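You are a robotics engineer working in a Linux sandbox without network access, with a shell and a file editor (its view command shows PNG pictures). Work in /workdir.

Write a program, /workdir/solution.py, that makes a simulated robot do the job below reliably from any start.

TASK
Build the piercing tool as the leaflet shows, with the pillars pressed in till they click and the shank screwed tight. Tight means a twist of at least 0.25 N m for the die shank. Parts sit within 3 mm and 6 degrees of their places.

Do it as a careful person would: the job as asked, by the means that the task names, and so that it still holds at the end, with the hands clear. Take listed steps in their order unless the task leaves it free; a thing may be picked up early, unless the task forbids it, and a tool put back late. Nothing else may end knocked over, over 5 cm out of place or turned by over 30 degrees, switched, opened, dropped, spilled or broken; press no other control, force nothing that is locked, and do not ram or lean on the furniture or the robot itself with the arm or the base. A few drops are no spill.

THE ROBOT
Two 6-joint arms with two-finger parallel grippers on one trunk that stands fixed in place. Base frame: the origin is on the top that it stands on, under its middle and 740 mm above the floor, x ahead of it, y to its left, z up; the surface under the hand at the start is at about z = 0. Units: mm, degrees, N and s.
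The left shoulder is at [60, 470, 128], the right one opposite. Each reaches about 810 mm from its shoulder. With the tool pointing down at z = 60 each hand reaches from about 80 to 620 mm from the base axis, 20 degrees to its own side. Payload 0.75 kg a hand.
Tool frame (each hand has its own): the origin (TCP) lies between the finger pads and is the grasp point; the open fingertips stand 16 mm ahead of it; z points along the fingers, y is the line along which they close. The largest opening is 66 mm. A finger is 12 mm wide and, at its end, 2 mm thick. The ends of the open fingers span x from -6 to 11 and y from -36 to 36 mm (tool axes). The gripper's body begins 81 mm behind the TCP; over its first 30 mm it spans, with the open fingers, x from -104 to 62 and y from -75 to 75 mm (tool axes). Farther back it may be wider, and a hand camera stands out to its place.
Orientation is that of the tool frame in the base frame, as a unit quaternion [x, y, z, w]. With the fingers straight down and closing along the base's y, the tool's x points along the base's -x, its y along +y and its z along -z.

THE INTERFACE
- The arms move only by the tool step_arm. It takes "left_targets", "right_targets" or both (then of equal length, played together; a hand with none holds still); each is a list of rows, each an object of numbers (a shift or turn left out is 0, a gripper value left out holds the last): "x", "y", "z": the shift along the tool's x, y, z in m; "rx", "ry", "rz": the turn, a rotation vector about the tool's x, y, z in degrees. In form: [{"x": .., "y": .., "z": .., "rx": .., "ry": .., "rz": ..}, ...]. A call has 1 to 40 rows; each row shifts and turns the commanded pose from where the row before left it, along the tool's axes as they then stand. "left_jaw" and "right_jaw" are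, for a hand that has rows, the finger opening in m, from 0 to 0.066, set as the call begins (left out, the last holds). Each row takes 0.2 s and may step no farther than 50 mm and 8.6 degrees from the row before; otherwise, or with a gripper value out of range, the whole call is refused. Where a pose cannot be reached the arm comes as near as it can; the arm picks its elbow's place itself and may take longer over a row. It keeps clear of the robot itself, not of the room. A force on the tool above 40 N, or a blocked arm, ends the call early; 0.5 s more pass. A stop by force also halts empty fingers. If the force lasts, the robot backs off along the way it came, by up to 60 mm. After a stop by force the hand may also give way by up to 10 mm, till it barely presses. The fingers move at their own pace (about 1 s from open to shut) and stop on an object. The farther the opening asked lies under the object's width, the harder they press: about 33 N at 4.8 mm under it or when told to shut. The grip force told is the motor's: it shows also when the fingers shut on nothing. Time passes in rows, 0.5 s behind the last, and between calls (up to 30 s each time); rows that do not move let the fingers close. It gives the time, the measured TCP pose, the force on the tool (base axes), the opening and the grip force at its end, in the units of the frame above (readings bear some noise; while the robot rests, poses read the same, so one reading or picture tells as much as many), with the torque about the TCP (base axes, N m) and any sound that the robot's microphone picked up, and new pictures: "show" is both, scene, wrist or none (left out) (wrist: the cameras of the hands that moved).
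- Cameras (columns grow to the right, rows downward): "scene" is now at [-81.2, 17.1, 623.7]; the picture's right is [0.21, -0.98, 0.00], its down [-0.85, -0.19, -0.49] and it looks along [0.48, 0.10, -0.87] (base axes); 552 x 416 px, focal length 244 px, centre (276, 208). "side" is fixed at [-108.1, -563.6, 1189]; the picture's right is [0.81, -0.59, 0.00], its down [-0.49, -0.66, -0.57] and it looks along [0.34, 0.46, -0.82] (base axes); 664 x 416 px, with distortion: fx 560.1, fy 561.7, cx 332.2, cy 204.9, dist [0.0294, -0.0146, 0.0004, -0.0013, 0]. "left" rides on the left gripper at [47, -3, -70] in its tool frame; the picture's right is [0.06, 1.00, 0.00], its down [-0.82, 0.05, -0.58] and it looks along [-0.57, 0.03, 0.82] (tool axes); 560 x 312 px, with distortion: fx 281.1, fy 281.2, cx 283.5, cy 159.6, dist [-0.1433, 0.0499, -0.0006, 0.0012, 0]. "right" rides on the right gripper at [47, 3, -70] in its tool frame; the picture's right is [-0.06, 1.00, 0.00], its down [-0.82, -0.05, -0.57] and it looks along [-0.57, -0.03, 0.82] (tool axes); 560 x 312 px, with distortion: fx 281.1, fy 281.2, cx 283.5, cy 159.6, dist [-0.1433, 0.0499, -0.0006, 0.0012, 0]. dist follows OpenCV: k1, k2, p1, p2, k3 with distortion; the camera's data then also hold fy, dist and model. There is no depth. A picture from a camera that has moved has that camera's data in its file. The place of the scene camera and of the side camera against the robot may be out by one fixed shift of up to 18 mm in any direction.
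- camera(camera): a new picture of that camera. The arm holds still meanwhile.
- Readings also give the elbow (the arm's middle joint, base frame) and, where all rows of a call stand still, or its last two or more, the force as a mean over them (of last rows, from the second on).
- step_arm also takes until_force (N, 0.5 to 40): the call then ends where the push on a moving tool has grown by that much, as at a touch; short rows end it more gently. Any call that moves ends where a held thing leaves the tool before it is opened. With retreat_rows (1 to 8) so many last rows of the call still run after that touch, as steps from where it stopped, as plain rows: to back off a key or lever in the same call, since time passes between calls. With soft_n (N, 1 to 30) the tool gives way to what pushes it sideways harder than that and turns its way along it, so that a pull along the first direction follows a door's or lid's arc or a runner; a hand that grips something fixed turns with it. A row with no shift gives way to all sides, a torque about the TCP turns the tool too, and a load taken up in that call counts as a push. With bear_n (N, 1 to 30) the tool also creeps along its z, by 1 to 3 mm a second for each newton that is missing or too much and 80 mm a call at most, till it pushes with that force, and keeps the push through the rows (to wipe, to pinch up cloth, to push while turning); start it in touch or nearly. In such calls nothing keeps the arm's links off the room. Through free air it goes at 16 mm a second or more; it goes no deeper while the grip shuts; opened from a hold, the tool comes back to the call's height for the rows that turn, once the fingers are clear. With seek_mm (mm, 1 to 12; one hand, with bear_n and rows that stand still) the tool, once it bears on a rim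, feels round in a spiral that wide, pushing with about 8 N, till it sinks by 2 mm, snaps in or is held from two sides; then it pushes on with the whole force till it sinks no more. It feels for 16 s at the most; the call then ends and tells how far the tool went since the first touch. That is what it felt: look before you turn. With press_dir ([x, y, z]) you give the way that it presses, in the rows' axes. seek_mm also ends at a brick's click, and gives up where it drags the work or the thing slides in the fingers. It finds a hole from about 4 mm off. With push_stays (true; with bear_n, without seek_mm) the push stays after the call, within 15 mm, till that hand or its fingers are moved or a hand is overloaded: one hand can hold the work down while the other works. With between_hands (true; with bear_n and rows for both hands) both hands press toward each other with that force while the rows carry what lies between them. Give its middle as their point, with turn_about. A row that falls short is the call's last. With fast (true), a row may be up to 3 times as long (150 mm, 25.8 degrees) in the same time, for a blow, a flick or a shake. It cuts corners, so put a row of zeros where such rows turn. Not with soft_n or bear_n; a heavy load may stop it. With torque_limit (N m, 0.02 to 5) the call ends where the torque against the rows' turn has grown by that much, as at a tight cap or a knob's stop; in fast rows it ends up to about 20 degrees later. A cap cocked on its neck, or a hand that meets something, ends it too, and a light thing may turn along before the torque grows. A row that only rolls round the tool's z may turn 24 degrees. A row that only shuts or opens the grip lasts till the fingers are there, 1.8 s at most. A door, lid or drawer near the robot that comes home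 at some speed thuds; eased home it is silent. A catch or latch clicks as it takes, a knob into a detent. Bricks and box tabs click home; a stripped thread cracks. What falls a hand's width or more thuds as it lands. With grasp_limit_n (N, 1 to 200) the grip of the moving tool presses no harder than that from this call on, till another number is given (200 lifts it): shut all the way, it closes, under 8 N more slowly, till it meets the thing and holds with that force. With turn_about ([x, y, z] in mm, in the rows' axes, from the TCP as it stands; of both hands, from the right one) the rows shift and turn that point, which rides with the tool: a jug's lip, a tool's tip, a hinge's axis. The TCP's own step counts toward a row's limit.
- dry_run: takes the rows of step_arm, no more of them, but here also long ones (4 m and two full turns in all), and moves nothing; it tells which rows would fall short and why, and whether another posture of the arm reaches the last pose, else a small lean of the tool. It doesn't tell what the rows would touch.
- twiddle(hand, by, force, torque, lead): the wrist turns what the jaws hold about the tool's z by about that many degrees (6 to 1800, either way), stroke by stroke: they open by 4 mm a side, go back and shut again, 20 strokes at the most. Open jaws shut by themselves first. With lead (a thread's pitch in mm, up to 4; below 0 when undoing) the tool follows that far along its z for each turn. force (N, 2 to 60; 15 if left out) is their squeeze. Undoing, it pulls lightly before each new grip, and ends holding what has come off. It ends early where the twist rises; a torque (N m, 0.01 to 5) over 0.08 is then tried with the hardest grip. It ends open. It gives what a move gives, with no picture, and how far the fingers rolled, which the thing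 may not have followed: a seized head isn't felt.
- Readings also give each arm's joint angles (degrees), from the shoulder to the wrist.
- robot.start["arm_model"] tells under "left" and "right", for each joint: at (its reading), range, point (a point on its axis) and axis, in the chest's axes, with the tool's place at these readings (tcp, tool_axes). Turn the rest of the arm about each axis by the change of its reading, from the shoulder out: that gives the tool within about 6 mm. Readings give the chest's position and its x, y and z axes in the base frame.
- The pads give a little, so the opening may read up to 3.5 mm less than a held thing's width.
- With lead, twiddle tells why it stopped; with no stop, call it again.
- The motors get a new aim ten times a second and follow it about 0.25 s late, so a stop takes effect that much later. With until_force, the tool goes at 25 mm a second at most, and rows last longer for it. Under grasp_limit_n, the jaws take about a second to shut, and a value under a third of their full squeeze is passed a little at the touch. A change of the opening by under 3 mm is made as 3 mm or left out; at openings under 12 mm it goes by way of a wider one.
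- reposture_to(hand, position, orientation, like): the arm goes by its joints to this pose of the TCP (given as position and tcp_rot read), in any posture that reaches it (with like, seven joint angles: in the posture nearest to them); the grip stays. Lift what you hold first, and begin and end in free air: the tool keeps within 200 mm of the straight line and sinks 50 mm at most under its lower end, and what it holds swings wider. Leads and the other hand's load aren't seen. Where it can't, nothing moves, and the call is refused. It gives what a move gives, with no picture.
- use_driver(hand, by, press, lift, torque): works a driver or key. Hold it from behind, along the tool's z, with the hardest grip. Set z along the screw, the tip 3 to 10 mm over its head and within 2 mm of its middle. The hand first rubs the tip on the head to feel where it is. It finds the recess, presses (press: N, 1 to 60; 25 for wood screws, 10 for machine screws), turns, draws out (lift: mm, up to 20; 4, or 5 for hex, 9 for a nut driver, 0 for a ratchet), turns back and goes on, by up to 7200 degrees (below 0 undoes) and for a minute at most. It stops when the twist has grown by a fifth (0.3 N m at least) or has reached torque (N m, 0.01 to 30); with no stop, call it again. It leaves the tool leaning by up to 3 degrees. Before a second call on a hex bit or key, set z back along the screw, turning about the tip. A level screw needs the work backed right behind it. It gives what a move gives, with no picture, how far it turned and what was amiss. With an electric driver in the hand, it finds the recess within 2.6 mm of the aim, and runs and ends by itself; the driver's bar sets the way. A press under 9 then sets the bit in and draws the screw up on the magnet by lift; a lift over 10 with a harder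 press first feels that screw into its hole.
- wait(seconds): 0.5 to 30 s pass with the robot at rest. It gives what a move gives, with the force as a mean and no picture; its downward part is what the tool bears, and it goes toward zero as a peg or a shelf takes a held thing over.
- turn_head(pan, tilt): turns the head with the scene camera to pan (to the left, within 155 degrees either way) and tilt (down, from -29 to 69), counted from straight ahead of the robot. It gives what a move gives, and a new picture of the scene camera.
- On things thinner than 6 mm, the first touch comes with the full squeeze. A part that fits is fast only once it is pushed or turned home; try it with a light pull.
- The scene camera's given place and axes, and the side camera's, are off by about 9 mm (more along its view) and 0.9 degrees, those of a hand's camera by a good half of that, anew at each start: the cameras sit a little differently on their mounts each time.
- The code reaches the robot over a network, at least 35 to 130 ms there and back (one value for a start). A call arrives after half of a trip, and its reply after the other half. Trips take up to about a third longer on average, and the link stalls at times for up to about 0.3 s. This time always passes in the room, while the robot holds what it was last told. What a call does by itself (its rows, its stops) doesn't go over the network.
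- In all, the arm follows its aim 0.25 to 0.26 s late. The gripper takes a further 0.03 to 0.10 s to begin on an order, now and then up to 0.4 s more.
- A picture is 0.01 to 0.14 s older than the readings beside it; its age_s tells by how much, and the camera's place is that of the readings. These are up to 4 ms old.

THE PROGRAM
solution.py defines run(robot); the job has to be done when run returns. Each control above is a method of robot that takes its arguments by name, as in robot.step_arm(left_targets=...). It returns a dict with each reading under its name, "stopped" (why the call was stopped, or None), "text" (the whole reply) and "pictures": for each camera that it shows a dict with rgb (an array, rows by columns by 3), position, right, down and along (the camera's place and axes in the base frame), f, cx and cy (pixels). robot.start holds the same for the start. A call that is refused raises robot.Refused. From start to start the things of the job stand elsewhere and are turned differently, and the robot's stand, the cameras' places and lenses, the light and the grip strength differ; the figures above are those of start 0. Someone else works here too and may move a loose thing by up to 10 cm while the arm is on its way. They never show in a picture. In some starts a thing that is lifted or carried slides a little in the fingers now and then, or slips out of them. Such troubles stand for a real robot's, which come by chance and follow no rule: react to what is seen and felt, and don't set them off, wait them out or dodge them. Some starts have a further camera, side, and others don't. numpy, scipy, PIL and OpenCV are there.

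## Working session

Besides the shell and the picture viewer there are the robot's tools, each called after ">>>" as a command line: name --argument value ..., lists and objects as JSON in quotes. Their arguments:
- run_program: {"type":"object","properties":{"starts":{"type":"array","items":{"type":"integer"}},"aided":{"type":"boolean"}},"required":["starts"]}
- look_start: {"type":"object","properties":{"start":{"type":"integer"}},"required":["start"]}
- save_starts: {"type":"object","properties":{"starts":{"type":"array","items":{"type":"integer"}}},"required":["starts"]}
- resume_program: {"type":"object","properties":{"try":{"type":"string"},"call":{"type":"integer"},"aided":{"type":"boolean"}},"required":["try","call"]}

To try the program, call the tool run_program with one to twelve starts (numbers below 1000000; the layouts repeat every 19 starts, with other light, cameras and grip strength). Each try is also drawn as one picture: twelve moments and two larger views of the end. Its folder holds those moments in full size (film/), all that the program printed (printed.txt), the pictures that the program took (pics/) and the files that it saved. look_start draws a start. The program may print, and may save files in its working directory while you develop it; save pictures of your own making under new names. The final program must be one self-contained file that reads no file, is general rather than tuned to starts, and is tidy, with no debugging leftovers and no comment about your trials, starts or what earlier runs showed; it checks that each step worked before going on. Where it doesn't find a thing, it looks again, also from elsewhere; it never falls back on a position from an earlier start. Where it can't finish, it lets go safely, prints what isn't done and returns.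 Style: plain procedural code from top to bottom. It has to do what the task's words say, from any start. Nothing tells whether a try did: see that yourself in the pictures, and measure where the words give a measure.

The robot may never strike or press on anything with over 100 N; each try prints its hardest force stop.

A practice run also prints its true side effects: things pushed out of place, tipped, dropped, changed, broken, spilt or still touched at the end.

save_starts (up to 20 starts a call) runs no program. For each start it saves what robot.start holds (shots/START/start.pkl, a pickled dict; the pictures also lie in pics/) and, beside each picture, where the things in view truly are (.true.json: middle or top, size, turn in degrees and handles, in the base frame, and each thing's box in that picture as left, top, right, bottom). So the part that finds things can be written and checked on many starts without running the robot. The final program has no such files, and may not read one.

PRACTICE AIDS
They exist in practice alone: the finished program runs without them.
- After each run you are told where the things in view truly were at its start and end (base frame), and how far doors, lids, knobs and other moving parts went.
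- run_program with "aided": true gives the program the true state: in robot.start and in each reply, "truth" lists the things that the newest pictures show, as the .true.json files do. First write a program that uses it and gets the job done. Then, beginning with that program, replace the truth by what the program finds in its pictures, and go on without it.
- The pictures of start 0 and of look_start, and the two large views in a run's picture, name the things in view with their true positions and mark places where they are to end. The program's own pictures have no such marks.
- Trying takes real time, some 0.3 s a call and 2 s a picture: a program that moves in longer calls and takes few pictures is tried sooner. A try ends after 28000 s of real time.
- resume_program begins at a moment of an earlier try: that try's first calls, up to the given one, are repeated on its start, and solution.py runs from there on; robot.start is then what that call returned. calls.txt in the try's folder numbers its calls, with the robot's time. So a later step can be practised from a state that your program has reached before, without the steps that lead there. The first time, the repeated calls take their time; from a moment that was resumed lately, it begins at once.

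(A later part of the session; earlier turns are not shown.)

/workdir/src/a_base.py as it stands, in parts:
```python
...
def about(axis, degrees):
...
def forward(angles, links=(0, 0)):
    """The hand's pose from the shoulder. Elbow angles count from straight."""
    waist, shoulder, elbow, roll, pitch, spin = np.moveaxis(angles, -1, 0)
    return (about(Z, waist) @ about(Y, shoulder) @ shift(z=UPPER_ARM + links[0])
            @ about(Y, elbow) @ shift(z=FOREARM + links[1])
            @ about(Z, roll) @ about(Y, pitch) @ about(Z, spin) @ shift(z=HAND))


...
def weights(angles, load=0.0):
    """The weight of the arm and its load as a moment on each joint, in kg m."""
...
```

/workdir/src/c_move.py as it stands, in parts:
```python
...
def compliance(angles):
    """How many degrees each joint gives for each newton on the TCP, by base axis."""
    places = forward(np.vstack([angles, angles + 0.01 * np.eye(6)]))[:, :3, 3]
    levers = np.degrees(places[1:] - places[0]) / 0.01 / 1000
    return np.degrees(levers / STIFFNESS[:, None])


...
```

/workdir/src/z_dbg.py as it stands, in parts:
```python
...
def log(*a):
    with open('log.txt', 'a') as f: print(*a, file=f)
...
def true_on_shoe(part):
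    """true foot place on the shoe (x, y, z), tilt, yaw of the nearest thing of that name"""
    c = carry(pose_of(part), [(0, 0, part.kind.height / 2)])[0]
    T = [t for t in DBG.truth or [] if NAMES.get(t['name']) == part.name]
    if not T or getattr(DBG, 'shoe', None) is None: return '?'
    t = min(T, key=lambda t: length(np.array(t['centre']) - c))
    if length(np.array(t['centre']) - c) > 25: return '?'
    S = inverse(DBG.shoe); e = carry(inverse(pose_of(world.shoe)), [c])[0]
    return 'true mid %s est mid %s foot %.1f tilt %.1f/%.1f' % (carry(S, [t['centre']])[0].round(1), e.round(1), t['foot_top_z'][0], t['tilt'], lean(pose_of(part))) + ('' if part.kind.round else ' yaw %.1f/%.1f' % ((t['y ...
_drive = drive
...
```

```bash
cd /workdir; grep -v LOOK runs/017_start0/log.txt | sed -n 18,120p | cut -c1-190 | sed 's/  */ /g; s/true mid/T/; s/est mid/E/'
```

```text
 26 r n7 [ 351. -109. 74.] miss [-1.5 0.9 -2.5] F [ 1. -0. -2.] w 8.8 push 0.0 
lifted [-0.15 0.24 0.03 -0.2 0.57 -0.01] 8.8
 28 r n23 miss [-0.7 0.6 -0.9] F [0. 0. 0.] w 8.8 foot [32.3 11.1 41.1] T [32.4 10.3 66. ] E [32.3 11.1 66.1] foot 41.0 tilt 0.0/0.1
 30 r n4 miss [ 0.6 -1.3 0.9] F [ 1. -0. 2.] w 8.8 foot [31.8 13.2 33.9] T [32.2 13.3 59. ] E [31.9 13.3 58.9] foot 33.0 tilt 0.0/0.3
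 32 r n4 miss [ 0.7 1.9 -2.2] F [ 7. 0. -0.] w 8.8 foot [30.4 10.4 25.8] T [30.4 10.1 50. ] E [30.5 10.5 50.8] foot 25.0 tilt 0.0/0.3
 33 r n3 miss [-0.7 0.7 -0.6] F [ 6. 1. -0.] w 8.8 foot [32.4 11.1 27.4] T [32.3 11.3 52. ] E [32.4 11.2 52.4] foot 27.0 tilt 0.0/0.2
 34 r n2 miss [-1.2 0.4 -0.6] F [-6. 1. -0.] w 8.8 foot [33.1 11. 27.4] T [33.4 10.4 52. ] E [33. 11.1 52.4] foot 27.0 tilt 0.0/0.3
 35 r n5 miss [2.1 0.2 3. ] F [3. 0. 8.] w 8.8 push 0.0 foot [29.4 13. 24.4] T [30.2 12.1 49. ] E [29.7 13. 49.4] foot 24.0 tilt 0.0/0.6
 36 r n3 miss [0.9 0.2 2.9] F [0. 1. 5.] w 8.8 push 0.0 foot [28.5 13. 24.3] T [29.2 13.1 49. ] E [28.8 13. 49.3] foot 24.0 tilt 0.0/0.7
 37 r n10 miss [-0.2 0. 2.1] F [ 4. -0. 4.] w 8.8 push 2.5 foot [28.8 12.8 24.4] T [29.2 12.1 49. ] E [29.1 12.7 49.4] foot 24.0 tilt 0.0/0.6
 38 r n10 miss [ 0.2 -0.1 1.9] F [ 5. -0. 6.] w 8.8 push 5.0 foot [29. 12.8 24.4] T [29.2 12.1 49. ] E [29.2 12.7 49.4] foot 24.0 tilt 0.0/0.4
 39 r n4 miss [-0.2 1.1 2.4] F [-1. -0. -2.] w 8.8 push 0.0 foot [28.7 11.7 32.8] T [29.3 11.1 57. ] E [28.9 11.6 57.8] foot 32.0 tilt 0.0/0.4
 40 r n2 miss [ 0.9 0.8 -1.8] F [5. 1. 0.] w 8.8 foot [30.9 11.7 31.2] T [31.3 11.2 56. ] E [30.9 11.7 56.2] foot 31.0 tilt 0.0/0.1
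 42 r n3 miss [ 1.3 -0.2 1.1] F [ 7. -0. 0.] w 8.8 foot [30.8 12.9 29.1] T [31.2 12.2 53. ] E [30.9 12.8 54.1] foot 28.0 tilt 0.0/0.2
 43 r n2 miss [ 0.3 -0.4 -0.4] F [7. 0. 1.] w 8.8 foot [31.9 12.5 27.6] T [32.2 12.3 52. ] E [31.9 12.4 52.6] foot 27.0 tilt 0.0/0.2
 44 r n5 miss [ 0.8 -0.1 2. ] F [ 5. -1. 1.] w 8.8 push 0.0 foot [31.1 12.6 23.5] T [31.2 12.2 48. ] E [31.3 12.4 48.5] foot 23.0 tilt 0.0/0.5
 45 r n3 miss [-0.4 0.5 -1.2] F [-0. 0. 0.] w 8.8 push 0.0 foot [31.7 11.6 19.4] T [32.3 11.3 44. ] E [31.7 11.5 44.4] foot 19.0 tilt 0.0/0.2
 46 r n2 miss [-0.1 0.1 -2.7] F [ 2. -0. 0.] w 8.8 push 0.0 foot [32.1 11.7 14.8] T [32.3 11.3 39. ] E [32. 11.6 39.8] foot 14.0 tilt 0.0/0.2
threaded
 47 r n3 miss [0.3 0.3 0.9] F [-4. 1. 3.] w 8.8 push 0.0 foot [31.6 11.8 10.4] T [32.3 11.3 35. ] E [31.6 11.8 35.4] foot 10.0 tilt 0.0/0.2
 49 r n7 [361. 35. 97.] miss [-1.3 1.2 -1. ] F [ 0. -1. -2.] w 18.5 
placed [31.68 11.81 10.7 ] T [32.3 11.3 35. ] E [31.9 11.7 35.7] foot 10.0 tilt 0.0/0.5
SNAP 50 ('dowel', -32, -12, 10, 24, 26)
==== dowel 16 1.46441555508154
 51 r n23 [ 319. -430. 262.] miss [-0.5 0.5 2.5] F [2. 1. 1.] w 18.5 
 52 l n24 [346. -58. 85.] miss [ 0.7 -0.9 -0.5] F [-4. 0. -0.] w 28.0 
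 54 l n6 [352. -61. 59.] miss [-1.1 0.1 0.7] F [-1. 0. 0.] w 28.0 
 56 l n5 [353. -62. 51.] miss [-1.2 0.5 -0.8] F [-5. -1. -0.] w 28.0 
 57 l n2 [353. -63. 52.] miss [-0. 0.1 -0.3] F [-7. -1. -1.] w 28.0 
closed 8.4
 59 l n7 [353. -63. 74.] miss [-1.3 0.5 -4.3] F [-0. -0. -2.] w 8.4 push 0.0 
lifted [ 0.34 -0.19 -0.02 0.46 -0.01 -0.02] 8.4
 61 l n24 miss [ 0.3 -0.5 1.1] F [ 0. -0. 1.] w 8.4 foot [-31.3 -11.9 43.1] T [-31.3 -11.2 68. ] E [-31.4 -12.1 68.1] foot 43.0 tilt 0.0/0.4
 63 l n4 miss [-0.4 -0.2 0.3] F [-0. -1. 1.] w 8.4 foot [-32.4 -12.2 33.3] T [-32.2 -12.3 58. ] E [-32.3 -12.3 58.3] foot 33.0 tilt 0.0/0.4
 65 l n4 miss [ 0.6 -0.1 -0. ] F [-1. -1. 1.] w 8.4 foot [-31.4 -11.6 28. ] T [-31.3 -11.2 53. ] E [-31.5 -11.6 53. ] foot 28.0 tilt 0.0/0.1
 66 l n5 miss [ 0.2 -0.1 1. ] F [ 0. -1. 5.] w 8.4 push 0.0 foot [-31.7 -12. 22.5] T [-32.2 -12.3 47. ] E [-31.8 -12. 47.5] foot 22.0 tilt 0.0/0.1
 67 l n3 miss [ 0.3 -0.2 2.9] F [-3. -1. 7.] w 8.4 push 0.0 foot [-31.5 -11.9 22.3] T [-31.2 -12.2 47. ] E [-31.6 -11.9 47.3] foot 22.0 tilt 0.0/0.3
 68 l n10 miss [-0.2 0.1 1.9] F [ 3. -0. 3.] w 8.4 push 2.5 foot [-31.6 -12. 22.2] T [-32.2 -12.3 47. ] E [-31.9 -12.1 47.2] foot 22.0 tilt 1.0/0.7
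 69 l n10 miss [-0.7 -0.1 1.1] F [ 6. -1. 2.] w 8.4 push 5.0 foot [-32.3 -12.8 21.2] T [-32.2 -12.3 46. ] E [-32.5 -12.6 46.2] foot 21.0 tilt 1.0/0.6
 70 l n4 miss [-1.7 0. -5.5] F [ 5. 0. -8.] w 8.4 push 0.0 foot [-33.9 -14.2 21.7] T [-33.1 -13.3 46. ] E [-34. -13.9 46.7] foot 21.0 tilt 4.0/0.7
 71 l n4 miss [-2.5 0.4 -2.5] F [-0. 0. -2.] w 8.4 foot [-34.4 -13.9 30.5] T [-33.2 -12.3 55. ] E [-34.3 -13.6 55.5] foot 29.0 tilt 7.0/0.8
 73 l n3 miss [ 0.2 -0.3 0.8] F [0. 1. 1.] w 8.4 foot [-31.6 -12.2 28.8] T [-30.3 -11.1 54. ] E [-31.6 -12.1 53.8] foot 28.0 tilt 8.0/0.1
 74 l n5 miss [ 1.1 -0.5 2.7] F [-1. -1. 8.] w 8.4 push 0.0 foot [-30.5 -11.5 24.2] T [-29.4 -10.1 49. ] E [-30.7 -11.5 49.2] foot 23.0 tilt 8.0/0.6
 75 l n3 miss [0.3 0.1 3. ] F [-1. -0. 5.] w 8.4 push 0.0 foot [-30.5 -11.4 24.2] T [-29.4 -10.1 49. ] E [-30.7 -11.4 49.2] foot 23.0 tilt 8.0/0.6
 76 l n10 miss [0. 0.3 2.1] F [1. 1. 3.] w 8.4 push 2.5 foot [-30.9 -11.3 24.3] T [-30.4 -10.1 49. ] E [-31.1 -11.3 49.3] foot 23.0 tilt 8.0/0.6
 77 l n10 miss [-0.9 -0.1 2.1] F [2. 0. 5.] w 8.4 push 5.0 foot [-31.8 -12.6 24.4] T [-31.3 -11.2 49. ] E [-32. -12.4 49.4] foot 23.0 tilt 8.0/0.5
 78 l n3 miss [-1.6 0.2 -2.1] F [-0. -0. -2.] w 8.4 push 0.0 foot [-33.4 -13.7 28.3] T [-32.2 -12.3 53. ] E [-33.4 -13.4 53.3] foot 27.0 tilt 7.0/0.6
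 79 l n3 miss [-1.2 -0. -1.4] F [-0. 1. -2.] w 8.4 foot [-32. -13.1 31.6] T [-31.2 -12.2 56. ] E [-31.9 -13. 56.6] foot 30.0 tilt 8.0/0.4
 81 l n3 miss [-0. -0.3 0.5] F [-1. -1. 1.] w 8.4 foot [-30.8 -12.4 28.5] T [-30.3 -11.1 53. ] E [-30.8 -12.3 53.5] foot 27.0 tilt 8.0/0.2
 82 l n5 miss [ 0.8 -0.2 2.7] F [-1. -2. 7.] w 8.4 push 0.0 foot [-29.9 -11.5 24.2] T [-29.4 -10.1 49. ] E [-30.1 -11.5 49.2] foot 23.0 tilt 8.0/0.5
 83 l n3 miss [0.9 0.3 3.1] F [-1. -0. 7.] w 8.4 push 0.0 foot [-29.7 -10.8 24.3] T [-28.4 -9. 49. ] E [-29.9 -10.9 49.3] foot 23.0 tilt 8.0/0.4
 84 l n10 miss [0.2 0.2 2.2] F [3. 0. 1.] w 8.4 push 2.5 foot [-30. -11. 24.5] T [-29.4 -9.1 49. ] E [-30.1 -10.9 49.5] foot 23.0 tilt 8.0/0.4
 85 l n10 miss [-0.2 -0. 1.9] F [1. 0. 4.] w 8.4 push 5.0 foot [-30.6 -11.9 24.4] T [-29.4 -10.1 49. ] E [-30.7 -11.6 49.4] foot 23.0 tilt 8.0/0.6
 86 l n4 miss [-0.9 0.1 -1. ] F [ 0. -0. -2.] w 8.4 push 0.0 foot [-31.6 -12.6 29.4] T [-30.3 -11.1 54. ] E [-31.5 -12.3 54.4] foot 28.0 tilt 7.0/0.9
 87 l n2 miss [ 0.9 -0.3 0.3] F [ 3. -1. -1.] w 8.4 foot [-31.9 -11.2 33.3] T [-30.4 -10.1 58. ] E [-31.9 -11.1 58.3] foot 32.0 tilt 8.0/0.2
 89 l n4 miss [ 1.3 -0.4 0.9] F [ 0. -0. 1.] w 8.4 foot [-31.4 -10.8 28.9] T [-30.4 -9.1 54. ] E [-31.5 -10.8 53.9] foot 28.0 tilt 8.0/0.3
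 90 l n2 miss [0.6 0.5 0.4] F [ 3. 0. -1.] w 8.4 foot [-32.6 -10.4 28.4] T [-31.4 -9.2 53. ] E [-32.8 -10.6 53.4] foot 27.0 tilt 8.0/0.5
 91 l n2 miss [-1.4 0. -0.5] F [ 1. -1. -1.] w 8.4 foot [-33.9 -12.6 27.5] T [-33.3 -11.3 52. ] E [-34. -12.6 52.5] foot 26.0 tilt 8.0/0.2
 92 l n5 miss [0.4 0. 2.8] F [-2. 0. 7.] w 8.4 push 0.0 foot [-32.4 -10.7 24.2] T [-31.4 -9.2 49. ] E [-32.6 -10.9 49.2] foot 23.0 tilt 8.0/0.6
 93 l n3 miss [-0.1 0.2 3.1] F [-3. 0. 3.] w 8.4 push 0.0 foot [-32.2 -10.7 24.3] T [-31.4 -9.2 49. ] E [-32.4 -10.9 49.3] foot 23.0 tilt 8.0/0.7
 94 l n10 miss [-1.6 0.3 2.1] F [ 1. -0. 0.] w 8.4 push 2.5 foot [-33.5 -11.8 24.4] T [-32.4 -10.3 49. ] E [-33.5 -11.9 49.4] foot 23.0 tilt 8.0/0.2
 95 l n10 miss [-1.8 -0.3 1.6] F [2. 0. 4.] w 8.4 push 5.0 foot [-34.6 -13.9 24. ] T [-33.2 -12.3 49. ] E [-34.4 -13.8 49. ] foot 23.0 tilt 7.0/0.4
 96 l n3 miss [-0.6 0.2 0.3] F [-1. -0. -2.] w 8.4 push 0.0 foot [-35.4 -14.3 30.3] T [-34.2 -12.4 55. ] E [-35.2 -14.1 55.3] foot 29.0 tilt 7.0/0.7
 97 l n3 miss [-1.1 -0.6 -0.1] F [ 0. 1. -2.] w 8.4 foot [-32.5 -14.1 32.9] T [-31.2 -13.2 57. ] E [-32.3 -14.1 57.9] foot 32.0 tilt 8.0/0.4
 99 l n4 miss [0.8 0.2 1. ] F [ 1. -1. 0.] w 8.4 foot [-31. -12.3 29. ] T [-30.3 -11.1 54. ] E [-31.2 -12.3 54. ] foot 28.0 tilt 8.0/0.3
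 100 l n2 miss [0.3 0.4 0.5] F [ 3. -0. -0.] w 8.4 foot [-31.7 -12.3 28.5] T [-30.3 -11.1 53. ] E [-31.8 -12.4 53.5] foot 27.0 tilt 8.0/0.4
 101 l n5 miss [0.7 0.4 2.9] F [-1. -0. 7.] w 8.4 push 0.0 foot [-31.5 -11.8 24.3] T [-30.4 -10.1 49. ] E [-31.6 -12. 49.3] foot 23.0 tilt 8.0/0.6
 102 l n3 miss [0.2 0. 3. ] F [-2. -0. 6.] w 8.4 push 0.0 foot [-31.5 -11.7 24.3] T [-30.4 -10.1 49. ] E [-31.6 -11.9 49.3] foot 23.0 tilt 8.0/0.6
 103 l n10 miss [-0.3 -0.1 2.1] F [4. 0. 1.] w 8.4 push 2.5 foot [-32. -12.1 24.5] T [-31.3 -11.2 49. ] E [-32. -12.3 49.5] foot 23.0 tilt 8.0/0.6
 104 l n10 miss [-4. -0.6 -1.2] F [ 2. -0. 2.] w 8.4 push 5.0 foot [-35.2 -15.3 21.2] T [-34.1 -14.4 46. ] E [-34.9 -15.4 46.2] foot 20.0 tilt 7.0/0.8
 105 l n4 miss [-1.7 -0. -5.5] F [ 4. 1. -9.] w 8.4 push 0.0 foot [-36.8 -16.7 21.7] T [-35.1 -14.5 46. ] E [-36.3 -16.7 46.7] foot 20.0 tilt 9.0/1.2
 106 l n5 miss [-0.9 -0.6 -0.2] F [ 0. -0. -1.] w 8.4 foot [-32.2 -12.3 32.8] T [-30.4 -10.1 57. ] E [-32.1 -12.2 57.8] foot 32.0 tilt 10.0/0.3
 108 l n4 miss [ 0.7 -0.3 0.9] F [-0. -0. 0.] w 8.4 foot [-30.8 -10.8 28.9] T [-29.4 -9.1 54. ] E [-30.9 -10.8 53.9] foot 28.0 tilt 11.0/0.2
 109 l n2 miss [0.5 0.3 0.8] F [ 3. -1. -1.] w 8.4 foot [-31.5 -10.5 28.8] T [-30.4 -9.1 53. ] E [-31.6 -10.5 53.8] foot 28.0 tilt 11.0/0.2
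 110 l n5 miss [1.3 1.2 2.7] F [-1. -0. 7.] w 8.4 push 0.0 foot [-31.5 -9. 24.2] T [-30.6 -7.2 49. ] E [-31.6 -9.1 49.2] foot 23.0 tilt 11.0/0.5
 111 l n3 miss [0.3 0. 3. ] F [-2. 1. 7.] w 8.4 push 0.0 foot [-31.5 -9. 24.2] T [-30.6 -7.2 49. ] E [-31.6 -9.1 49.2] foot 23.0 tilt 11.0/0.5
 112 l n10 miss [-0.1 0.4 2.4] F [4. 0. 2.] w 8.4 push 2.5 foot [-32.2 -9.2 24.7] T [-30.6 -7.2 49. ] E [-32.2 -9.3 49.7] foot 23.0 tilt 10.0/0.1
 113 l n10 miss [-1.9 0. 1.7] F [3. 1. 2.] w 8.4 push 5.0 foot [-33.6 -11. 24.4] T [-31.4 -9.2 49. ] E [-33.6 -10.9 49.4] foot 23.0 tilt 10.0/0.3
 114 l n3 miss [-1.7 -0.3 -1.3] F [ 0. 1. -3.] w 8.4 push 0.0 foot [-34.8 -12.4 29.1] T [-33.4 -10.4 54. ] E [-34.7 -12.3 54.1] foot 28.0 tilt 10.0/0.4
 115 l n3 miss [-1.5 0.4 -1.4] F [ 0. 0. -2.] w 8.4 foot [-34.4 -13.5 31.6] T [-32.3 -11.3 56. ] E [-34.3 -13.3 56.6] foot 31.0 tilt 10.0/0.4
 117 l n4 miss [0.4 0.6 0.6] F [ 0. 0. -0.] w 8.4 foot [-33. -11.8 28.6] T [-31.4 -10.2 53. ] E [-33. -11.8 53.6] foot 28.0 tilt 10.0/0.0
 118 l n2 miss [0.5 0.9 0.5] F [1. 0. 1.] w 8.4 foot [-33.1 -11.6 28.5] T [-31.4 -10.2 53. ] E [-33. -11.6 53.5] foot 27.0 tilt 10.0/0.2
 119 l n2 miss [ 0.1 -0.2 0.7] F [ 3. 0. -1.] w 8.4 foot [-32.8 -12.5 28.7] T [-31.3 -11.2 53. ] E [-32.7 -12.6 53.7] foot 27.0 tilt 10.0/0.5
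 120 l n5 miss [-0.9 0.3 2.3] F [-3. 0. 7.] w 8.4 push 0.0 foot [-33.6 -13. 23.8] T [-32.3 -11.3 49. ] E [-33.5 -13.1 48.8] foot 23.0 tilt 10.0/0.3
 121 l n3 miss [-0.3 0. 3. ] F [-1. -0. 8.] w 8.4 push 0.0 foot [-33.5 -12.8 23.8] T [-32.3 -11.3 49. ] E [-33.4 -12.9 48.8] foot 23.0 tilt 10.0/0.4
 122 l n10 miss [-0.8 -1. 2.3] F [2. 0. 3.] w 8.4 push 2.5 foot [-33.2 -13.5 24. ] T [-31.2 -12.2 49. ] E [-33.1 -13.8 49. ] foot 23.0 tilt 10.0/0.6
 123 l n10 miss [-2.7 -0.2 1.4] F [ 3. -0. 4.] w 8.4 push 5.0 foot [-34.9 -15.3 23.5] T [-33.1 -13.3 48. ] E [-34.8 -15.4 48.5] foot 22.0 tilt 10.0/0.4
 124 l n3 miss [-1.3 0.4 -1.2] F [ 0. 0. -2.] w 8.4 push 0.0 foot [-36.3 -15.6 28.3] T [-34.1 -14.4 53. ] E [-36.1 -15.9 53.3] foot 27.0 tilt 10.0/0.7
 125 l n4 miss [-1.4 -0.4 -0.8] F [-3. -0. -0.] w 8.4 foot [-31.1 -13.3 32.2] T [-29.3 -11.1 57. ] E [-31. -13.3 57.2] foot 31.0 tilt 10.0/0.4
 127 l n4 miss [-0.9 -0.2 1.4] F [0. 0. 1.] w 8.4 foot [-30.7 -12.6 29.5] T [-29.3 -11.1 54. ] E [-30.6 -12.7 54.5] foot 28.0 tilt 10.0/0.2
 128 l n2 miss [-0.4 -0.1 -0.8] F [-3. -0. -0.] w 8.4 foot [-30.2 -12.6 27.2] T [-28.3 -11. 52. ] E [-30.1 -12.5 52.2] foot 26.0 tilt 10.0/0.4
 129 l n2 miss [-0. 1.2 -0.5] F [-0. -0. 0.] w 8.4 foot [-30.8 -10.9 27.5] T [-29.4 -9.1 52. ] E [-30.7 -10.9 52.5] foot 26.0 tilt 10.0/0.1
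 130 l n5 miss [1. 0.6 2.9] F [-1. 1. 8.] w 8.4 push 0.0 foot [-29.5 -10.4 24.4] T [-28.4 -9. 49. ] E [-29.5 -10.6 49.4] foot 23.0 tilt 10.0/0.5
 131 l n3 miss [ 1.5 -0.8 3. ] F [0. 1. 9.] w 8.4 push 0.0 foot [-27.7 -10.1 24.4] T [-26.4 -8.9 49. ] E [-28. -10.4 49.4] foot 23.0 tilt 11.0/0.8
 132 l n10 miss [-0.6 0.8 2.2] F [ 3. 1. -0.] w 8.4 push 2.5 foot [-29.1 -10.2 24.6] T [-27.4 -8.9 49. ] E [-29.1 -10.3 49.6] foot 23.0 tilt 10.0/0.2
 133 l n10 miss [-1.9 -0. 1.7] F [ 5. -0. 4.] w 8.4 push 5.0 foot [-30.8 -11.9 24.3] T [-29.4 -10.1 49. ] E [-30.8 -11.9 49.3] foot 23.0 tilt 10.0/0.1
 134 l n3 miss [-0.5 -1. -0.9] F [-0. 0. -2.] w 8.4 push 0.0 foot [-30.3 -13. 29.4] T [-29.3 -11.1 54. ] E [-30.4 -13. 54.4] foot 28.0 tilt 10.0/0.2
 135 l n3 miss [-0.3 -1.1 -0.7] F [ 1. -1. -2.] w 8.4 foot [-31.7 -11. 32.3] T [-30.4 -9.1 57. ] E [-31.8 -11. 57.3] foot 31.0 tilt 10.0/0.3
 137 l n4 miss [0.2 0.7 1.1] F [-0. -0. 0.] w 8.4 foot [-32.5 -9.3 29.1] T [-31.6 -7.2 54. ] E [-32.7 -9.3 54.1] foot 28.0 tilt 10.0/0.3
 138 l n2 miss [-0.2 0.4 -0.2] F [0. 1. 1.] w 8.4 foot [-33. -9.8 27.8] T [-31.5 -8.2 53. ] E [-33. -9.9 52.8] foot 27.0 tilt 10.0/0.2
 139 l n5 miss [ 1. -0.5 2.7] F [-1. -0. 8.] w 8.4 push 0.0 foot [-31.3 -9.6 24.2] T [-30.5 -8.1 49. ] E [-31.4 -9.8 49.2] foot 23.0 tilt 11.0/0.5
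 140 l n3 miss [0.4 0.1 3. ] F [-3. 1. 6.] w 8.4 push 0.0 foot [-31.3 -9.5 24.2] T [-29.5 -8.1 49. ] E [-31.4 -9.7 49.2] foot 23.0 tilt 11.0/0.5
 141 l n10 miss [0.6 0.3 2.2] F [ 3. -1. 0.] w 8.4 push 2.5 foot [-31.4 -9. 24.4] T [-30.6 -7.2 49. ] E [-31.4 -9.3 49.4] foot 23.0 tilt 10.0/0.6
```

```bash
cd /workdir; cat > dev/h5.py <<'E'
import sys,pickle,glob
import numpy as np, cv2
exec(open('/workdir/src/a_base.py').read()); exec(open('/workdir/src/c_move.py').read())
sys.path.insert(0,'/workdir/dev'); from plot import *
np.set_printoptions(suppress=True,precision=2,linewidth=200)
rows=[]
for d in sorted(glob.glob(sys.argv[1])):
    L=[e for e in pickle.load(open(d+'/log.pkl','rb')) if 'goal' in e and e['push'] is None]
    for name in ('left','right'):
        E=[e for e in L if e['arm']==name]
        if len(E)<25: continue
        print(d,name,len(E))
        for j in range(6):
            X_=[];y=[];small=[]
            for e in E:
                p=np.vstack([e['q0'],e['path']])[:,j]
                # last monotonic run
                dd=np.diff(p); s=np.sign(dd[abs(dd)>1e-4][-1]) if (abs(dd)>1e-4).any() else 0
                k=len(dd)
                while k>0 and dd[k-1]*s>=-1e-4: k-=1
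                run=abs(p[-1]-p[k])
                w=weights(e['q'])[j]; c=compliance(e['q'])[j,2]*9.81*e['load']
                if e['load']>0.1: continue
                X_.append([1,s,w,s*abs(w)]);y.append(e['aim'][j]-e['q'][j]-c);small.append(run)
            X_=np.array(X_);y=np.array(y);small=np.array(small); big=small>0.25
            cols=[0,1,2,3] if j==1 else [0,1]
            b=np.linalg.lstsq(X_[big][:,cols],y[big],rcond=None)[0]; r=y-X_[:,cols]@b
            miss=np.array([e['q'][j]-e['goal'][j] for e in E if e['load']<=0.1])
            out=' j%d fit %s  '%(j,b)
            for lo,hi in ((0,0.08),(0.08,0.25),(0.25,1),(1,5),(5,999)):
                m=(small>=lo)&(small<hi)
                if m.sum()>2: out+=' | n%2d res %.2f+-%.2f miss %.2f'%(m.sum(),np.mean(r[m]*X_[m,1]),np.std(r[m]*X_[m,1]),np.sqrt(np.mean(miss[m]**2)))
                else: out+=' |'+' '*29
            print(out)
E
python dev/h5.py 'runs/017*'
```

```text
runs/017_start0 left 51
 j0 fit [0.   0.31]   | n16 res -0.18+-0.17 miss 0.06 | n23 res -0.01+-0.10 miss 0.11 | n 6 res 0.03+-0.06 miss 0.11 |                              | n 5 res -0.03+-0.08 miss 0.09
 j1 fit [ 0.1   0.55 -1.57  0.17]   | n11 res -0.28+-0.54 miss 0.06 | n 7 res -0.02+-0.11 miss 0.10 | n24 res 0.02+-0.13 miss 0.12 | n 3 res 0.03+-0.07 miss 0.21 | n 6 res -0.10+-0.12 miss 0.18
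 j2 fit [-0.53  0.37]   | n 4 res -0.08+-0.11 miss 0.12 | n11 res 0.05+-0.12 miss 0.12 | n24 res 0.02+-0.20 miss 0.22 | n 7 res -0.04+-0.09 miss 0.10 | n 5 res -0.05+-0.24 miss 0.32
 j3 fit [0.   0.18]   | n21 res -0.19+-0.19 miss 0.25 | n13 res 0.01+-0.17 miss 0.14 | n13 res 0.04+-0.19 miss 0.25 |                              | n 3 res -0.18+-0.12 miss 0.16
 j4 fit [-0.18  0.08]   |                              | n12 res -0.00+-0.26 miss 0.22 | n19 res 0.04+-0.18 miss 0.22 | n13 res -0.04+-0.26 miss 0.26 | n 5 res -0.05+-0.25 miss 0.25
 j5 fit [-0.05  0.32]   | n14 res -0.29+-0.15 miss 0.16 | n20 res -0.18+-0.19 miss 0.19 | n12 res 0.03+-0.25 miss 0.29 |                              | n 5 res -0.06+-0.10 miss 0.08
runs/017_start1 left 78
 j0 fit [0.08 0.32]   | n37 res -0.13+-0.13 miss 0.08 | n18 res -0.02+-0.09 miss 0.08 | n 3 res -0.14+-0.07 miss 0.18 |                              | n 9 res 0.04+-0.12 miss 0.18
 j1 fit [ 0.39  0.35 -2.26  0.44]   | n11 res -0.30+-0.41 miss 0.14 | n18 res -0.03+-0.25 miss 0.15 | n21 res 0.09+-0.18 miss 0.21 | n 8 res -0.17+-0.32 miss 0.43 | n10 res -0.04+-0.20 miss 0.42
 j2 fit [0.14 0.32]   |                              | n 6 res -0.21+-0.18 miss 0.27 | n25 res 0.01+-0.41 miss 0.34 | n22 res 0.21+-0.52 miss 0.57 | n13 res -0.37+-0.67 miss 0.71
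 j3 fit [-0.1   0.05]   | n39 res -0.06+-0.11 miss 0.10 | n14 res 0.08+-0.15 miss 0.15 | n12 res -0.01+-0.12 miss 0.14 |                              | n 3 res 0.04+-0.16 miss 0.17
 j4 fit [-0.62  0.06]   |                              | n11 res -0.08+-0.29 miss 0.19 | n20 res 0.00+-0.40 miss 0.34 | n22 res 0.10+-0.40 miss 0.43 | n13 res -0.18+-0.47 miss 0.41
 j5 fit [0.03 0.27]   | n24 res -0.21+-0.17 miss 0.12 | n19 res -0.05+-0.20 miss 0.16 | n15 res -0.00+-0.17 miss 0.23 |                              | n 9 res -0.05+-0.25 miss 0.30
runs/017_start1 right 25
 j0 fit [0.02 0.27]   | n 7 res -0.20+-0.11 miss 0.05 | n 7 res -0.04+-0.06 miss 0.11 |                              |                              | n 9 res 0.00+-0.12 miss 0.11
 j1 fit [-1.   -0.61 -0.1   1.55]   | n 4 res -0.01+-0.18 miss 0.11 |                              | n 6 res -0.12+-0.21 miss 0.37 | n 4 res 0.06+-0.17 miss 0.31 | n 9 res 0.05+-0.23 miss 0.33
 j2 fit [-0.66  0.32]   |                              |                              | n 8 res 0.10+-0.33 miss 0.24 | n 4 res 0.13+-0.32 miss 0.36 | n10 res -0.14+-0.53 miss 0.67
 j3 fit [-0.03  0.1 ]   | n16 res -0.03+-0.08 miss 0.09 |                              |                              | n 3 res -0.03+-0.07 miss 0.08 |                             
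 j4 fit [0.04 0.02]   |                              |                              | n10 res -0.03+-0.23 miss 0.26 | n 5 res 0.21+-0.25 miss 0.30 | n 9 res -0.08+-0.29 miss 0.39
 j5 fit [-0.03  0.26]   | n 8 res -0.29+-0.09 miss 0.17 | n 7 res 0.00+-0.10 miss 0.14 |                              |                              | n 8 res 0.03+-0.14 miss 0.15
runs/017_start2 left 36
 j0 fit [0.04 0.4 ]   | n11 res -0.27+-0.24 miss 0.04 | n 7 res 0.06+-0.16 miss 0.16 |                              | n 3 res -0.02+-0.21 miss 0.36 | n 7 res -0.10+-0.15 miss 0.19
 j1 fit [ 0.5   0.51 -2.21  0.29]   |                              | n 5 res 0.12+-0.12 miss 0.12 | n 7 res 0.10+-0.33 miss 0.48 | n 7 res -0.16+-0.24 miss 0.33 | n 9 res 0.04+-0.27 miss 0.33
 j2 fit [-0.43  0.6 ]   |                              | n 3 res -0.04+-0.43 miss 0.43 | n 8 res 0.13+-0.47 miss 0.29 | n 6 res 0.30+-0.54 miss 0.84 | n11 res -0.26+-0.57 miss 0.62
 j3 fit [0.03 0.05]   | n17 res -0.03+-0.12 miss 0.10 | n 6 res -0.04+-0.12 miss 0.18 |                              |                              | n 3 res 0.02+-0.14 miss 0.17
 j4 fit [-0.09  0.29]   |                              |                              | n 8 res 0.16+-0.49 miss 0.57 | n 8 res 0.09+-0.30 miss 0.46 | n10 res -0.20+-0.33 miss 0.38
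 j5 fit [-0.07  0.18]   | n10 res -0.18+-0.14 miss 0.14 | n 9 res 0.05+-0.07 miss 0.06 | n 3 res -0.05+-0.16 miss 0.27 |                              | n 8 res 0.02+-0.18 miss 0.25
runs/017_start2 right 49
 j0 fit [0.06 0.25]   | n21 res -0.14+-0.18 miss 0.08 | n17 res -0.00+-0.12 miss 0.10 |                              |                              | n 9 res -0.02+-0.17 miss 0.16
 j1 fit [-0.46 -0.31 -0.98  1.32]   | n 5 res -1.21+-0.49 miss 0.09 | n12 res -0.15+-0.14 miss 0.16 | n13 res 0.03+-0.21 miss 0.28 | n 7 res 0.02+-0.13 miss 0.25 | n12 res -0.05+-0.19 miss 0.23
 j2 fit [-0.53  0.45]   |                              | n 5 res -0.44+-0.51 miss 0.78 | n17 res -0.14+-0.31 miss 0.31 | n14 res 0.23+-0.52 miss 0.63 | n13 res -0.07+-0.38 miss 0.42
 j3 fit [0.07 0.1 ]   | n26 res -0.07+-0.14 miss 0.11 | n11 res 0.01+-0.11 miss 0.11 | n 5 res -0.08+-0.09 miss 0.16 |                              | n 5 res 0.06+-0.12 miss 0.20
 j4 fit [-0.07  0.11]   |                              | n 3 res -0.03+-0.45 miss 0.59 | n17 res -0.12+-0.26 miss 0.25 | n17 res 0.15+-0.29 miss 0.35 | n11 res -0.05+-0.33 miss 0.31
 j5 fit [0.   0.37]   | n16 res -0.35+-0.17 miss 0.16 | n16 res -0.17+-0.16 miss 0.17 | n 7 res 0.00+-0.19 miss 0.25 |                              | n10 res -0.00+-0.24 miss 0.30
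runs/017_start4 left 48
 j0 fit [-0.16  0.33]   | n16 res -0.07+-0.22 miss 0.06 | n19 res 0.06+-0.12 miss 0.09 | n 6 res 0.00+-0.15 miss 0.07 |                              | n 6 res 0.01+-0.14 miss 0.13
 j1 fit [-0.06  0.06 -1.49  0.99]   | n 9 res -0.44+-0.39 miss 0.08 | n 3 res -0.04+-0.07 miss 0.11 | n26 res 0.00+-0.08 miss 0.09 | n 4 res 0.01+-0.04 miss 0.08 | n 6 res -0.02+-0.08 miss 0.12
 j2 fit [-0.57  0.45]   | n 7 res -0.23+-0.20 miss 0.11 | n11 res -0.03+-0.15 miss 0.12 | n20 res -0.00+-0.14 miss 0.12 | n 5 res 0.02+-0.19 miss 0.23 | n 5 res -0.01+-0.09 miss 0.19
 j3 fit [0.07 0.27]   | n 9 res -0.25+-0.21 miss 0.14 | n16 res -0.20+-0.26 miss 0.25 | n18 res 0.04+-0.22 miss 0.23 |                              | n 3 res -0.16+-0.18 miss 0.09
 j4 fit [-0.16  0.1 ]   | n 6 res -0.13+-0.14 miss 0.20 | n 6 res 0.07+-0.18 miss 0.18 | n17 res -0.06+-0.17 miss 0.18 | n14 res 0.04+-0.18 miss 0.22 | n 5 res 0.09+-0.11 miss 0.17
 j5 fit [-0.26  0.34]   | n 6 res -0.28+-0.19 miss 0.15 | n18 res -0.14+-0.37 miss 0.25 | n15 res -0.02+-0.20 miss 0.25 | n 4 res 0.19+-0.27 miss 0.35 | n 5 res -0.08+-0.39 miss 0.25
```

```bash
cd /workdir; cat > dev/h6.py <<'E'
import sys,pickle,glob
import numpy as np, cv2
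exec(open('/workdir/src/a_base.py').read()); exec(open('/workdir/src/c_move.py').read())
np.set_printoptions(suppress=True,precision=2,linewidth=200,floatmode='fixed',sign=' ')
L=[e for e in pickle.load(open(sys.argv[1]+'/log.pkl','rb')) if 'goal' in e and e['push'] is None and e['arm']==sys.argv[2]]
for e in L[int(sys.argv[3]):int(sys.argv[4])]:
    p=np.vstack([e['q0'],e['path']]); s=np.sign(p[-1]-p[-2])
    c=compliance(e['q'])[:,2]*9.81*e['load']; R=about(Z,e['q'][0])[:3,:3]
    print(e['n'],'n%2d'%len(p),'q',e['q'][[1,2,4]].round(0).astype(int),'moved',(p[-1]-p[0])[[1,2,4]].clip(-9,9),'lead',(e['aim']-e['q']-c)[[1,2,4]],'w',weights(e['q'])[[1,2,4]],'ld %.2f'%e['load'],'miss',((forward(e['q'])-forward(e['goal']))[:3,3]@R).round(1))
E
python dev/h6.py runs/017_start1 left 0 60
```

```text
3 n19 q [-7 91 95] moved [-9.00  9.00 -7.20] lead [-0.85  0.03 -0.19] w [ 0.30  0.37  0.00] ld 0.00 miss [ 0.30 -0.40  1.10]
5 n18 q [ 25  62  84] moved [ 9.00 -9.00 -9.00] lead [-0.91 -0.37 -0.47] w [ 0.67  0.39  0.01] ld 0.00 miss [ 1.20  0.70 -4.10]
7 n12 q [ 31  63  79] moved [ 6.51  1.49 -5.08] lead [-0.56 -0.16 -0.38] w [ 0.73  0.38  0.01] ld 0.00 miss [-1.40 -0.40  1.20]
9 n21 q [ 17  78  78] moved [-9.00  9.00 -0.21] lead [-1.52 -0.10 -0.17] w [ 0.58  0.38  0.01] ld 0.00 miss [ 0.70  0.90 -0.80]
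11 n22 q [-6 91 96] moved [-9.00  9.00  9.00] lead [-0.88 -0.03 -0.05] w [ 0.30  0.37 -0.00] ld 0.00 miss [-0.10 -0.30  0.80]
65 n21 q [  22  102   57] moved [ 9.00  9.00 -9.00] lead [-0.16 -0.19 -0.15] w [ 0.56  0.31 -0.00] ld 0.00 miss [-0.60  1.60  1.20]
67 n 6 q [  25  103   54] moved [ 2.77  0.91 -3.38] lead [-0.26  0.06 -0.58] w [ 0.58  0.30 -0.00] ld 0.00 miss [-0.40 -1.50  0.50]
69 n 6 q [  26  103   53] moved [ 0.78  0.30 -1.15] lead [-0.33  0.09 -0.31] w [ 0.58  0.29 -0.00] ld 0.00 miss [ 0.60  1.20 -0.10]
70 n 3 q [  26  103   53] moved [-0.11  0.15 -0.05] lead [-1.37  0.09 -0.22] w [ 0.58  0.29 -0.00] ld 0.00 miss [ 0.70 -0.20 -0.20]
74 n33 q [ 56  35  90] moved [ 9.00 -9.00  9.00] lead [-0.61 -1.02 -0.06] w [ 0.93  0.37 -0.00] ld 0.45 miss [-1.70  1.30 -4.40]
76 n 4 q [ 56  35  88] moved [-0.01  0.81 -1.31] lead [-0.91  0.37 -0.62] w [ 0.93  0.37 -0.00] ld 0.45 miss [ 0.90  1.00  2.50]
78 n 6 q [ 57  36  87] moved [ 0.03  1.32 -1.13] lead [-0.91  0.31 -0.45] w [ 0.93  0.37 -0.00] ld 0.45 miss [ 0.70 -0.40 -1.90]
79 n 3 q [ 57  37  87] moved [-0.23  0.05  0.18] lead [-2.29 -0.33  0.04] w [ 0.93  0.37 -0.00] ld 0.45 miss [-0.80 -0.10 -1.30]
80 n 3 q [ 57  36  88] moved [ 0.23 -0.68  0.42] lead [-0.65 -0.77 -0.31] w [ 0.93  0.37 -0.00] ld 0.45 miss [-0.70  0.00  0.20]
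89 n 8 q [ 56  36  87] moved [-1.50 -5.84  7.34] lead [-2.06 -1.18  0.27] w [ 0.93  0.37  0.00] ld 0.00 miss [ 0.10 -0.60 -1.10]
91 n25 q [ 26  94  60] moved [-9.00  9.00 -9.00] lead [-0.38  0.11 -0.51] w [ 0.62  0.32 -0.00] ld 0.00 miss [ 0.40 -0.40  1.60]
93 n 6 q [ 28  96  57] moved [ 1.96  1.63 -3.55] lead [-0.51  0.06 -0.14] w [ 0.62  0.31 -0.00] ld 0.00 miss [ 0.80 -0.20 -0.50]
95 n 5 q [ 29  96  56] moved [ 0.46  0.49 -0.95] lead [-0.47  0.29 -0.56] w [ 0.63  0.31 -0.00] ld 0.00 miss [ 0.70  0.70  1.00]
96 n 3 q [ 29  96  56] moved [-0.00  0.23 -0.22] lead [-0.58  0.27 -0.48] w [ 0.63  0.31 -0.00] ld 0.00 miss [ 0.50 -0.20  0.30]
100 n28 q [ 62  26  92] moved [ 9.00 -9.00  9.00] lead [-0.84  0.18 -0.36] w [ 0.96  0.37 -0.00] ld 0.03 miss [ 0.50 -1.60 -0.70]
102 n 5 q [ 62  27  91] moved [-0.03  1.58 -1.41] lead [-1.69  0.73 -0.69] w [ 0.96  0.37 -0.00] ld 0.03 miss [ 0.90  0.60  1.40]
104 n 6 q [ 62  28  90] moved [-0.01  1.24 -0.98] lead [-1.75  0.95 -0.89] w [ 0.96  0.37 -0.00] ld 0.03 miss [ 0.90 -1.60  4.10]
105 n 4 q [ 62  29  89] moved [-0.36  1.47 -1.11] lead [-2.52  0.58 -0.66] w [ 0.96  0.37 -0.00] ld 0.03 miss [-0.30 -0.80 -2.60]
106 n 3 q [ 62  28  90] moved [ 0.15 -0.79  0.63] lead [-1.07  0.09 -0.57] w [ 0.96  0.37 -0.00] ld 0.03 miss [ 0.30  0.30  0.80]
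112 n 3 q [ 62  28  91] moved [ 0.72 -1.69  1.42] lead [-0.69 -0.60 -0.28] w [ 0.96  0.37 -0.00] ld 0.03 miss [-0.90  0.10  0.70]
114 n 5 q [ 62  29  90] moved [ 0.28  0.58 -0.88] lead [-0.75 -0.08 -0.17] w [ 0.96  0.37 -0.00] ld 0.03 miss [-0.40 -0.50 -1.90]
115 n 3 q [ 62  29  90] moved [ 0.16 -0.67  0.50] lead [-0.78 -0.88  0.05] w [ 0.96  0.37 -0.00] ld 0.03 miss [-0.50 -0.50 -2.00]
116 n 3 q [ 62  29  90] moved [ 0.21 -0.78  0.57] lead [-0.70 -1.00 -0.10] w [ 0.96  0.37 -0.00] ld 0.03 miss [-1.20 -0.30 -1.40]
122 n 3 q [ 62  27  91] moved [-0.05  0.28  0.10] lead [-2.11  0.11 -0.08] w [ 0.96  0.37 -0.00] ld 0.03 miss [ 0.40  0.00  1.00]
124 n 6 q [ 62  29  90] moved [ 0.22  0.77 -0.68] lead [-0.75 -0.29  0.07] w [ 0.96  0.37 -0.00] ld 0.03 miss [ 0.10 -1.00 -2.70]
125 n 3 q [ 63  27  91] moved [-0.04 -0.44  0.48] lead [-2.04  0.08 -0.89] w [ 0.97  0.37 -0.00] ld 0.03 miss [-0.20  1.20  1.30]
126 n 3 q [ 63  27  91] moved [ 0.13 -0.00 -0.13] lead [-0.72  0.04 -0.51] w [ 0.97  0.37 -0.00] ld 0.03 miss [-0.20  0.50  0.40]
132 n 3 q [ 62  28  91] moved [-0.71  0.91 -0.28] lead [-2.53  0.64 -0.56] w [ 0.96  0.37 -0.00] ld 0.03 miss [ 0.80 -0.10 -1.00]
134 n 5 q [ 62  29  90] moved [-0.23  1.20 -0.96] lead [-2.34  0.41 -0.54] w [ 0.96  0.37 -0.00] ld 0.03 miss [ 0.10  0.30  0.40]
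140 n 4 q [ 62  28  91] moved [ 0.43 -1.81  1.85] lead [-0.70 -0.64 -0.17] w [ 0.96  0.37 -0.00] ld 0.03 miss [-0.00 -1.80  0.10]
142 n 5 q [ 62  29  90] moved [ 0.05  0.87 -0.87] lead [-0.71 -0.07 -0.02] w [ 0.96  0.37 -0.00] ld 0.03 miss [ 0.30  0.10 -1.40]
148 n 4 q [ 62  27  92] moved [ 0.27 -1.28  0.93] lead [-0.81 -0.42 -0.63] w [ 0.96  0.37 -0.00] ld 0.03 miss [-1.00 -0.30  0.30]
150 n 5 q [ 62  27  91] moved [-0.16  1.40 -1.53] lead [-2.18  1.31 -1.51] w [ 0.96  0.37 -0.00] ld 0.03 miss [ 0.10 -0.60  6.90]
151 n 5 q [ 62  27  91] moved [-0.06  1.43 -1.37] lead [-2.33  1.65 -1.39] w [ 0.96  0.37 -0.00] ld 0.03 miss [ 1.40  0.80  6.00]
152 n 5 q [ 62  29  90] moved [-0.32  1.74 -1.23] lead [-2.45  0.56 -0.53] w [ 0.96  0.37 -0.00] ld 0.03 miss [ 0.40 -1.00 -1.50]
163 n 8 q [ 65  17  99] moved [ 1.05 -9.00  9.00] lead [-1.96  1.83 -1.61] w [ 0.97  0.37 -0.00] ld 0.00 miss [ 1.30  0.90 -0.30]
165 n18 q [ 44  65  71] moved [-9.00  9.00 -9.00] lead [-2.17  0.54 -0.52] w [ 0.82  0.35 -0.00] ld 0.00 miss [ 0.10  0.40  1.10]
167 n 6 q [ 45  66  69] moved [ 1.62  1.30 -2.51] lead [-0.86  0.94 -1.13] w [ 0.82  0.35 -0.00] ld 0.00 miss [ 0.10 -0.00  2.40]
169 n 7 q [ 46  67  68] moved [ 0.64  0.54 -1.18] lead [-0.49  0.38 -0.74] w [ 0.82  0.35 -0.00] ld 0.00 miss [-1.10  0.10  1.80]
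170 n 3 q [ 46  67  68] moved [ 0.34 -0.24 -0.10] lead [-0.48 -0.28 -0.49] w [ 0.82  0.35 -0.00] ld 0.00 miss [ 0.80 -0.00  1.80]
171 n 3 q [ 46  67  67] moved [ 0.06  0.27 -0.19] lead [-0.58  0.30 -0.60] w [ 0.82  0.34 -0.00] ld 0.00 miss [-1.20 -0.40 -0.80]
172 n 3 q [ 46  67  68] moved [ 0.17 -0.46  0.29] lead [-0.66 -0.21 -0.93] w [ 0.82  0.35 -0.00] ld 0.00 miss [-1.10 -0.10  0.00]
173 n 3 q [ 46  67  68] moved [ 0.23 -0.40  0.18] lead [-0.50 -0.52 -0.67] w [ 0.82  0.35 -0.00] ld 0.00 miss [-1.20  0.50  0.00]
177 n21 q [ 54  41  86] moved [ 8.86 -9.00  9.00] lead [-1.21  0.28 -0.76] w [ 0.91  0.37 -0.00] ld 0.03 miss [ 1.60  0.40 -2.00]
179 n 4 q [ 54  43  85] moved [-0.09  1.52 -1.05] lead [-2.40  0.43 -0.42] w [ 0.91  0.37 -0.00] ld 0.03 miss [ 0.20 -0.10 -0.80]
181 n 5 q [ 54  44  84] moved [ 0.43  0.09 -0.17] lead [-0.79  0.31 -0.60] w [ 0.91  0.37 -0.00] ld 0.03 miss [-0.80 -0.50  0.30]
182 n 3 q [ 54  43  85] moved [ 0.23 -0.37  0.14] lead [-1.03 -0.09 -0.72] w [ 0.91  0.37 -0.00] ld 0.03 miss [-0.00  0.40 -0.40]
188 n 4 q [ 54  41  86] moved [ 0.16 -1.02  1.32] lead [-1.37  0.99 -1.35] w [ 0.91  0.37 -0.00] ld 0.03 miss [ 1.90 -1.90  2.00]
190 n 6 q [ 54  43  85] moved [-0.29  1.89 -1.55] lead [-2.71  1.29 -1.35] w [ 0.91  0.37 -0.00] ld 0.03 miss [ 0.50  0.30  1.20]
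191 n 3 q [ 54  43  85] moved [-0.10  0.41 -0.31] lead [-2.52  0.96 -1.14] w [ 0.91  0.37 -0.00] ld 0.03 miss [-0.10  0.50  1.30]
197 n 4 q [ 54  43  85] moved [ 0.20 -1.37  1.19] lead [-0.85 -0.54 -0.34] w [ 0.91  0.37 -0.00] ld 0.03 miss [-0.50 -0.50 -1.10]
199 n 5 q [ 54  43  85] moved [ 0.28  0.27 -0.51] lead [-1.10  0.96 -1.28] w [ 0.91  0.37 -0.00] ld 0.03 miss [-0.50 -0.20  0.30]
205 n 4 q [ 53  44  84] moved [ 0.30 -1.32  1.78] lead [-0.74 -0.91 -0.16] w [ 0.91  0.37 -0.00] ld 0.03 miss [-1.20 -0.40 -1.90]
207 n 4 q [ 54  43  84] moved [ 0.39 -0.09 -0.30] lead [-1.16  0.27 -1.04] w [ 0.91  0.37 -0.00] ld 0.03 miss [ 1.10  0.40  0.30]
208 n 3 q [ 54  44  84] moved [-0.31  0.64 -0.33] lead [-2.66  0.88 -0.81] w [ 0.91  0.37 -0.00] ld 0.03 miss [ 0.80  0.50 -0.70]
```

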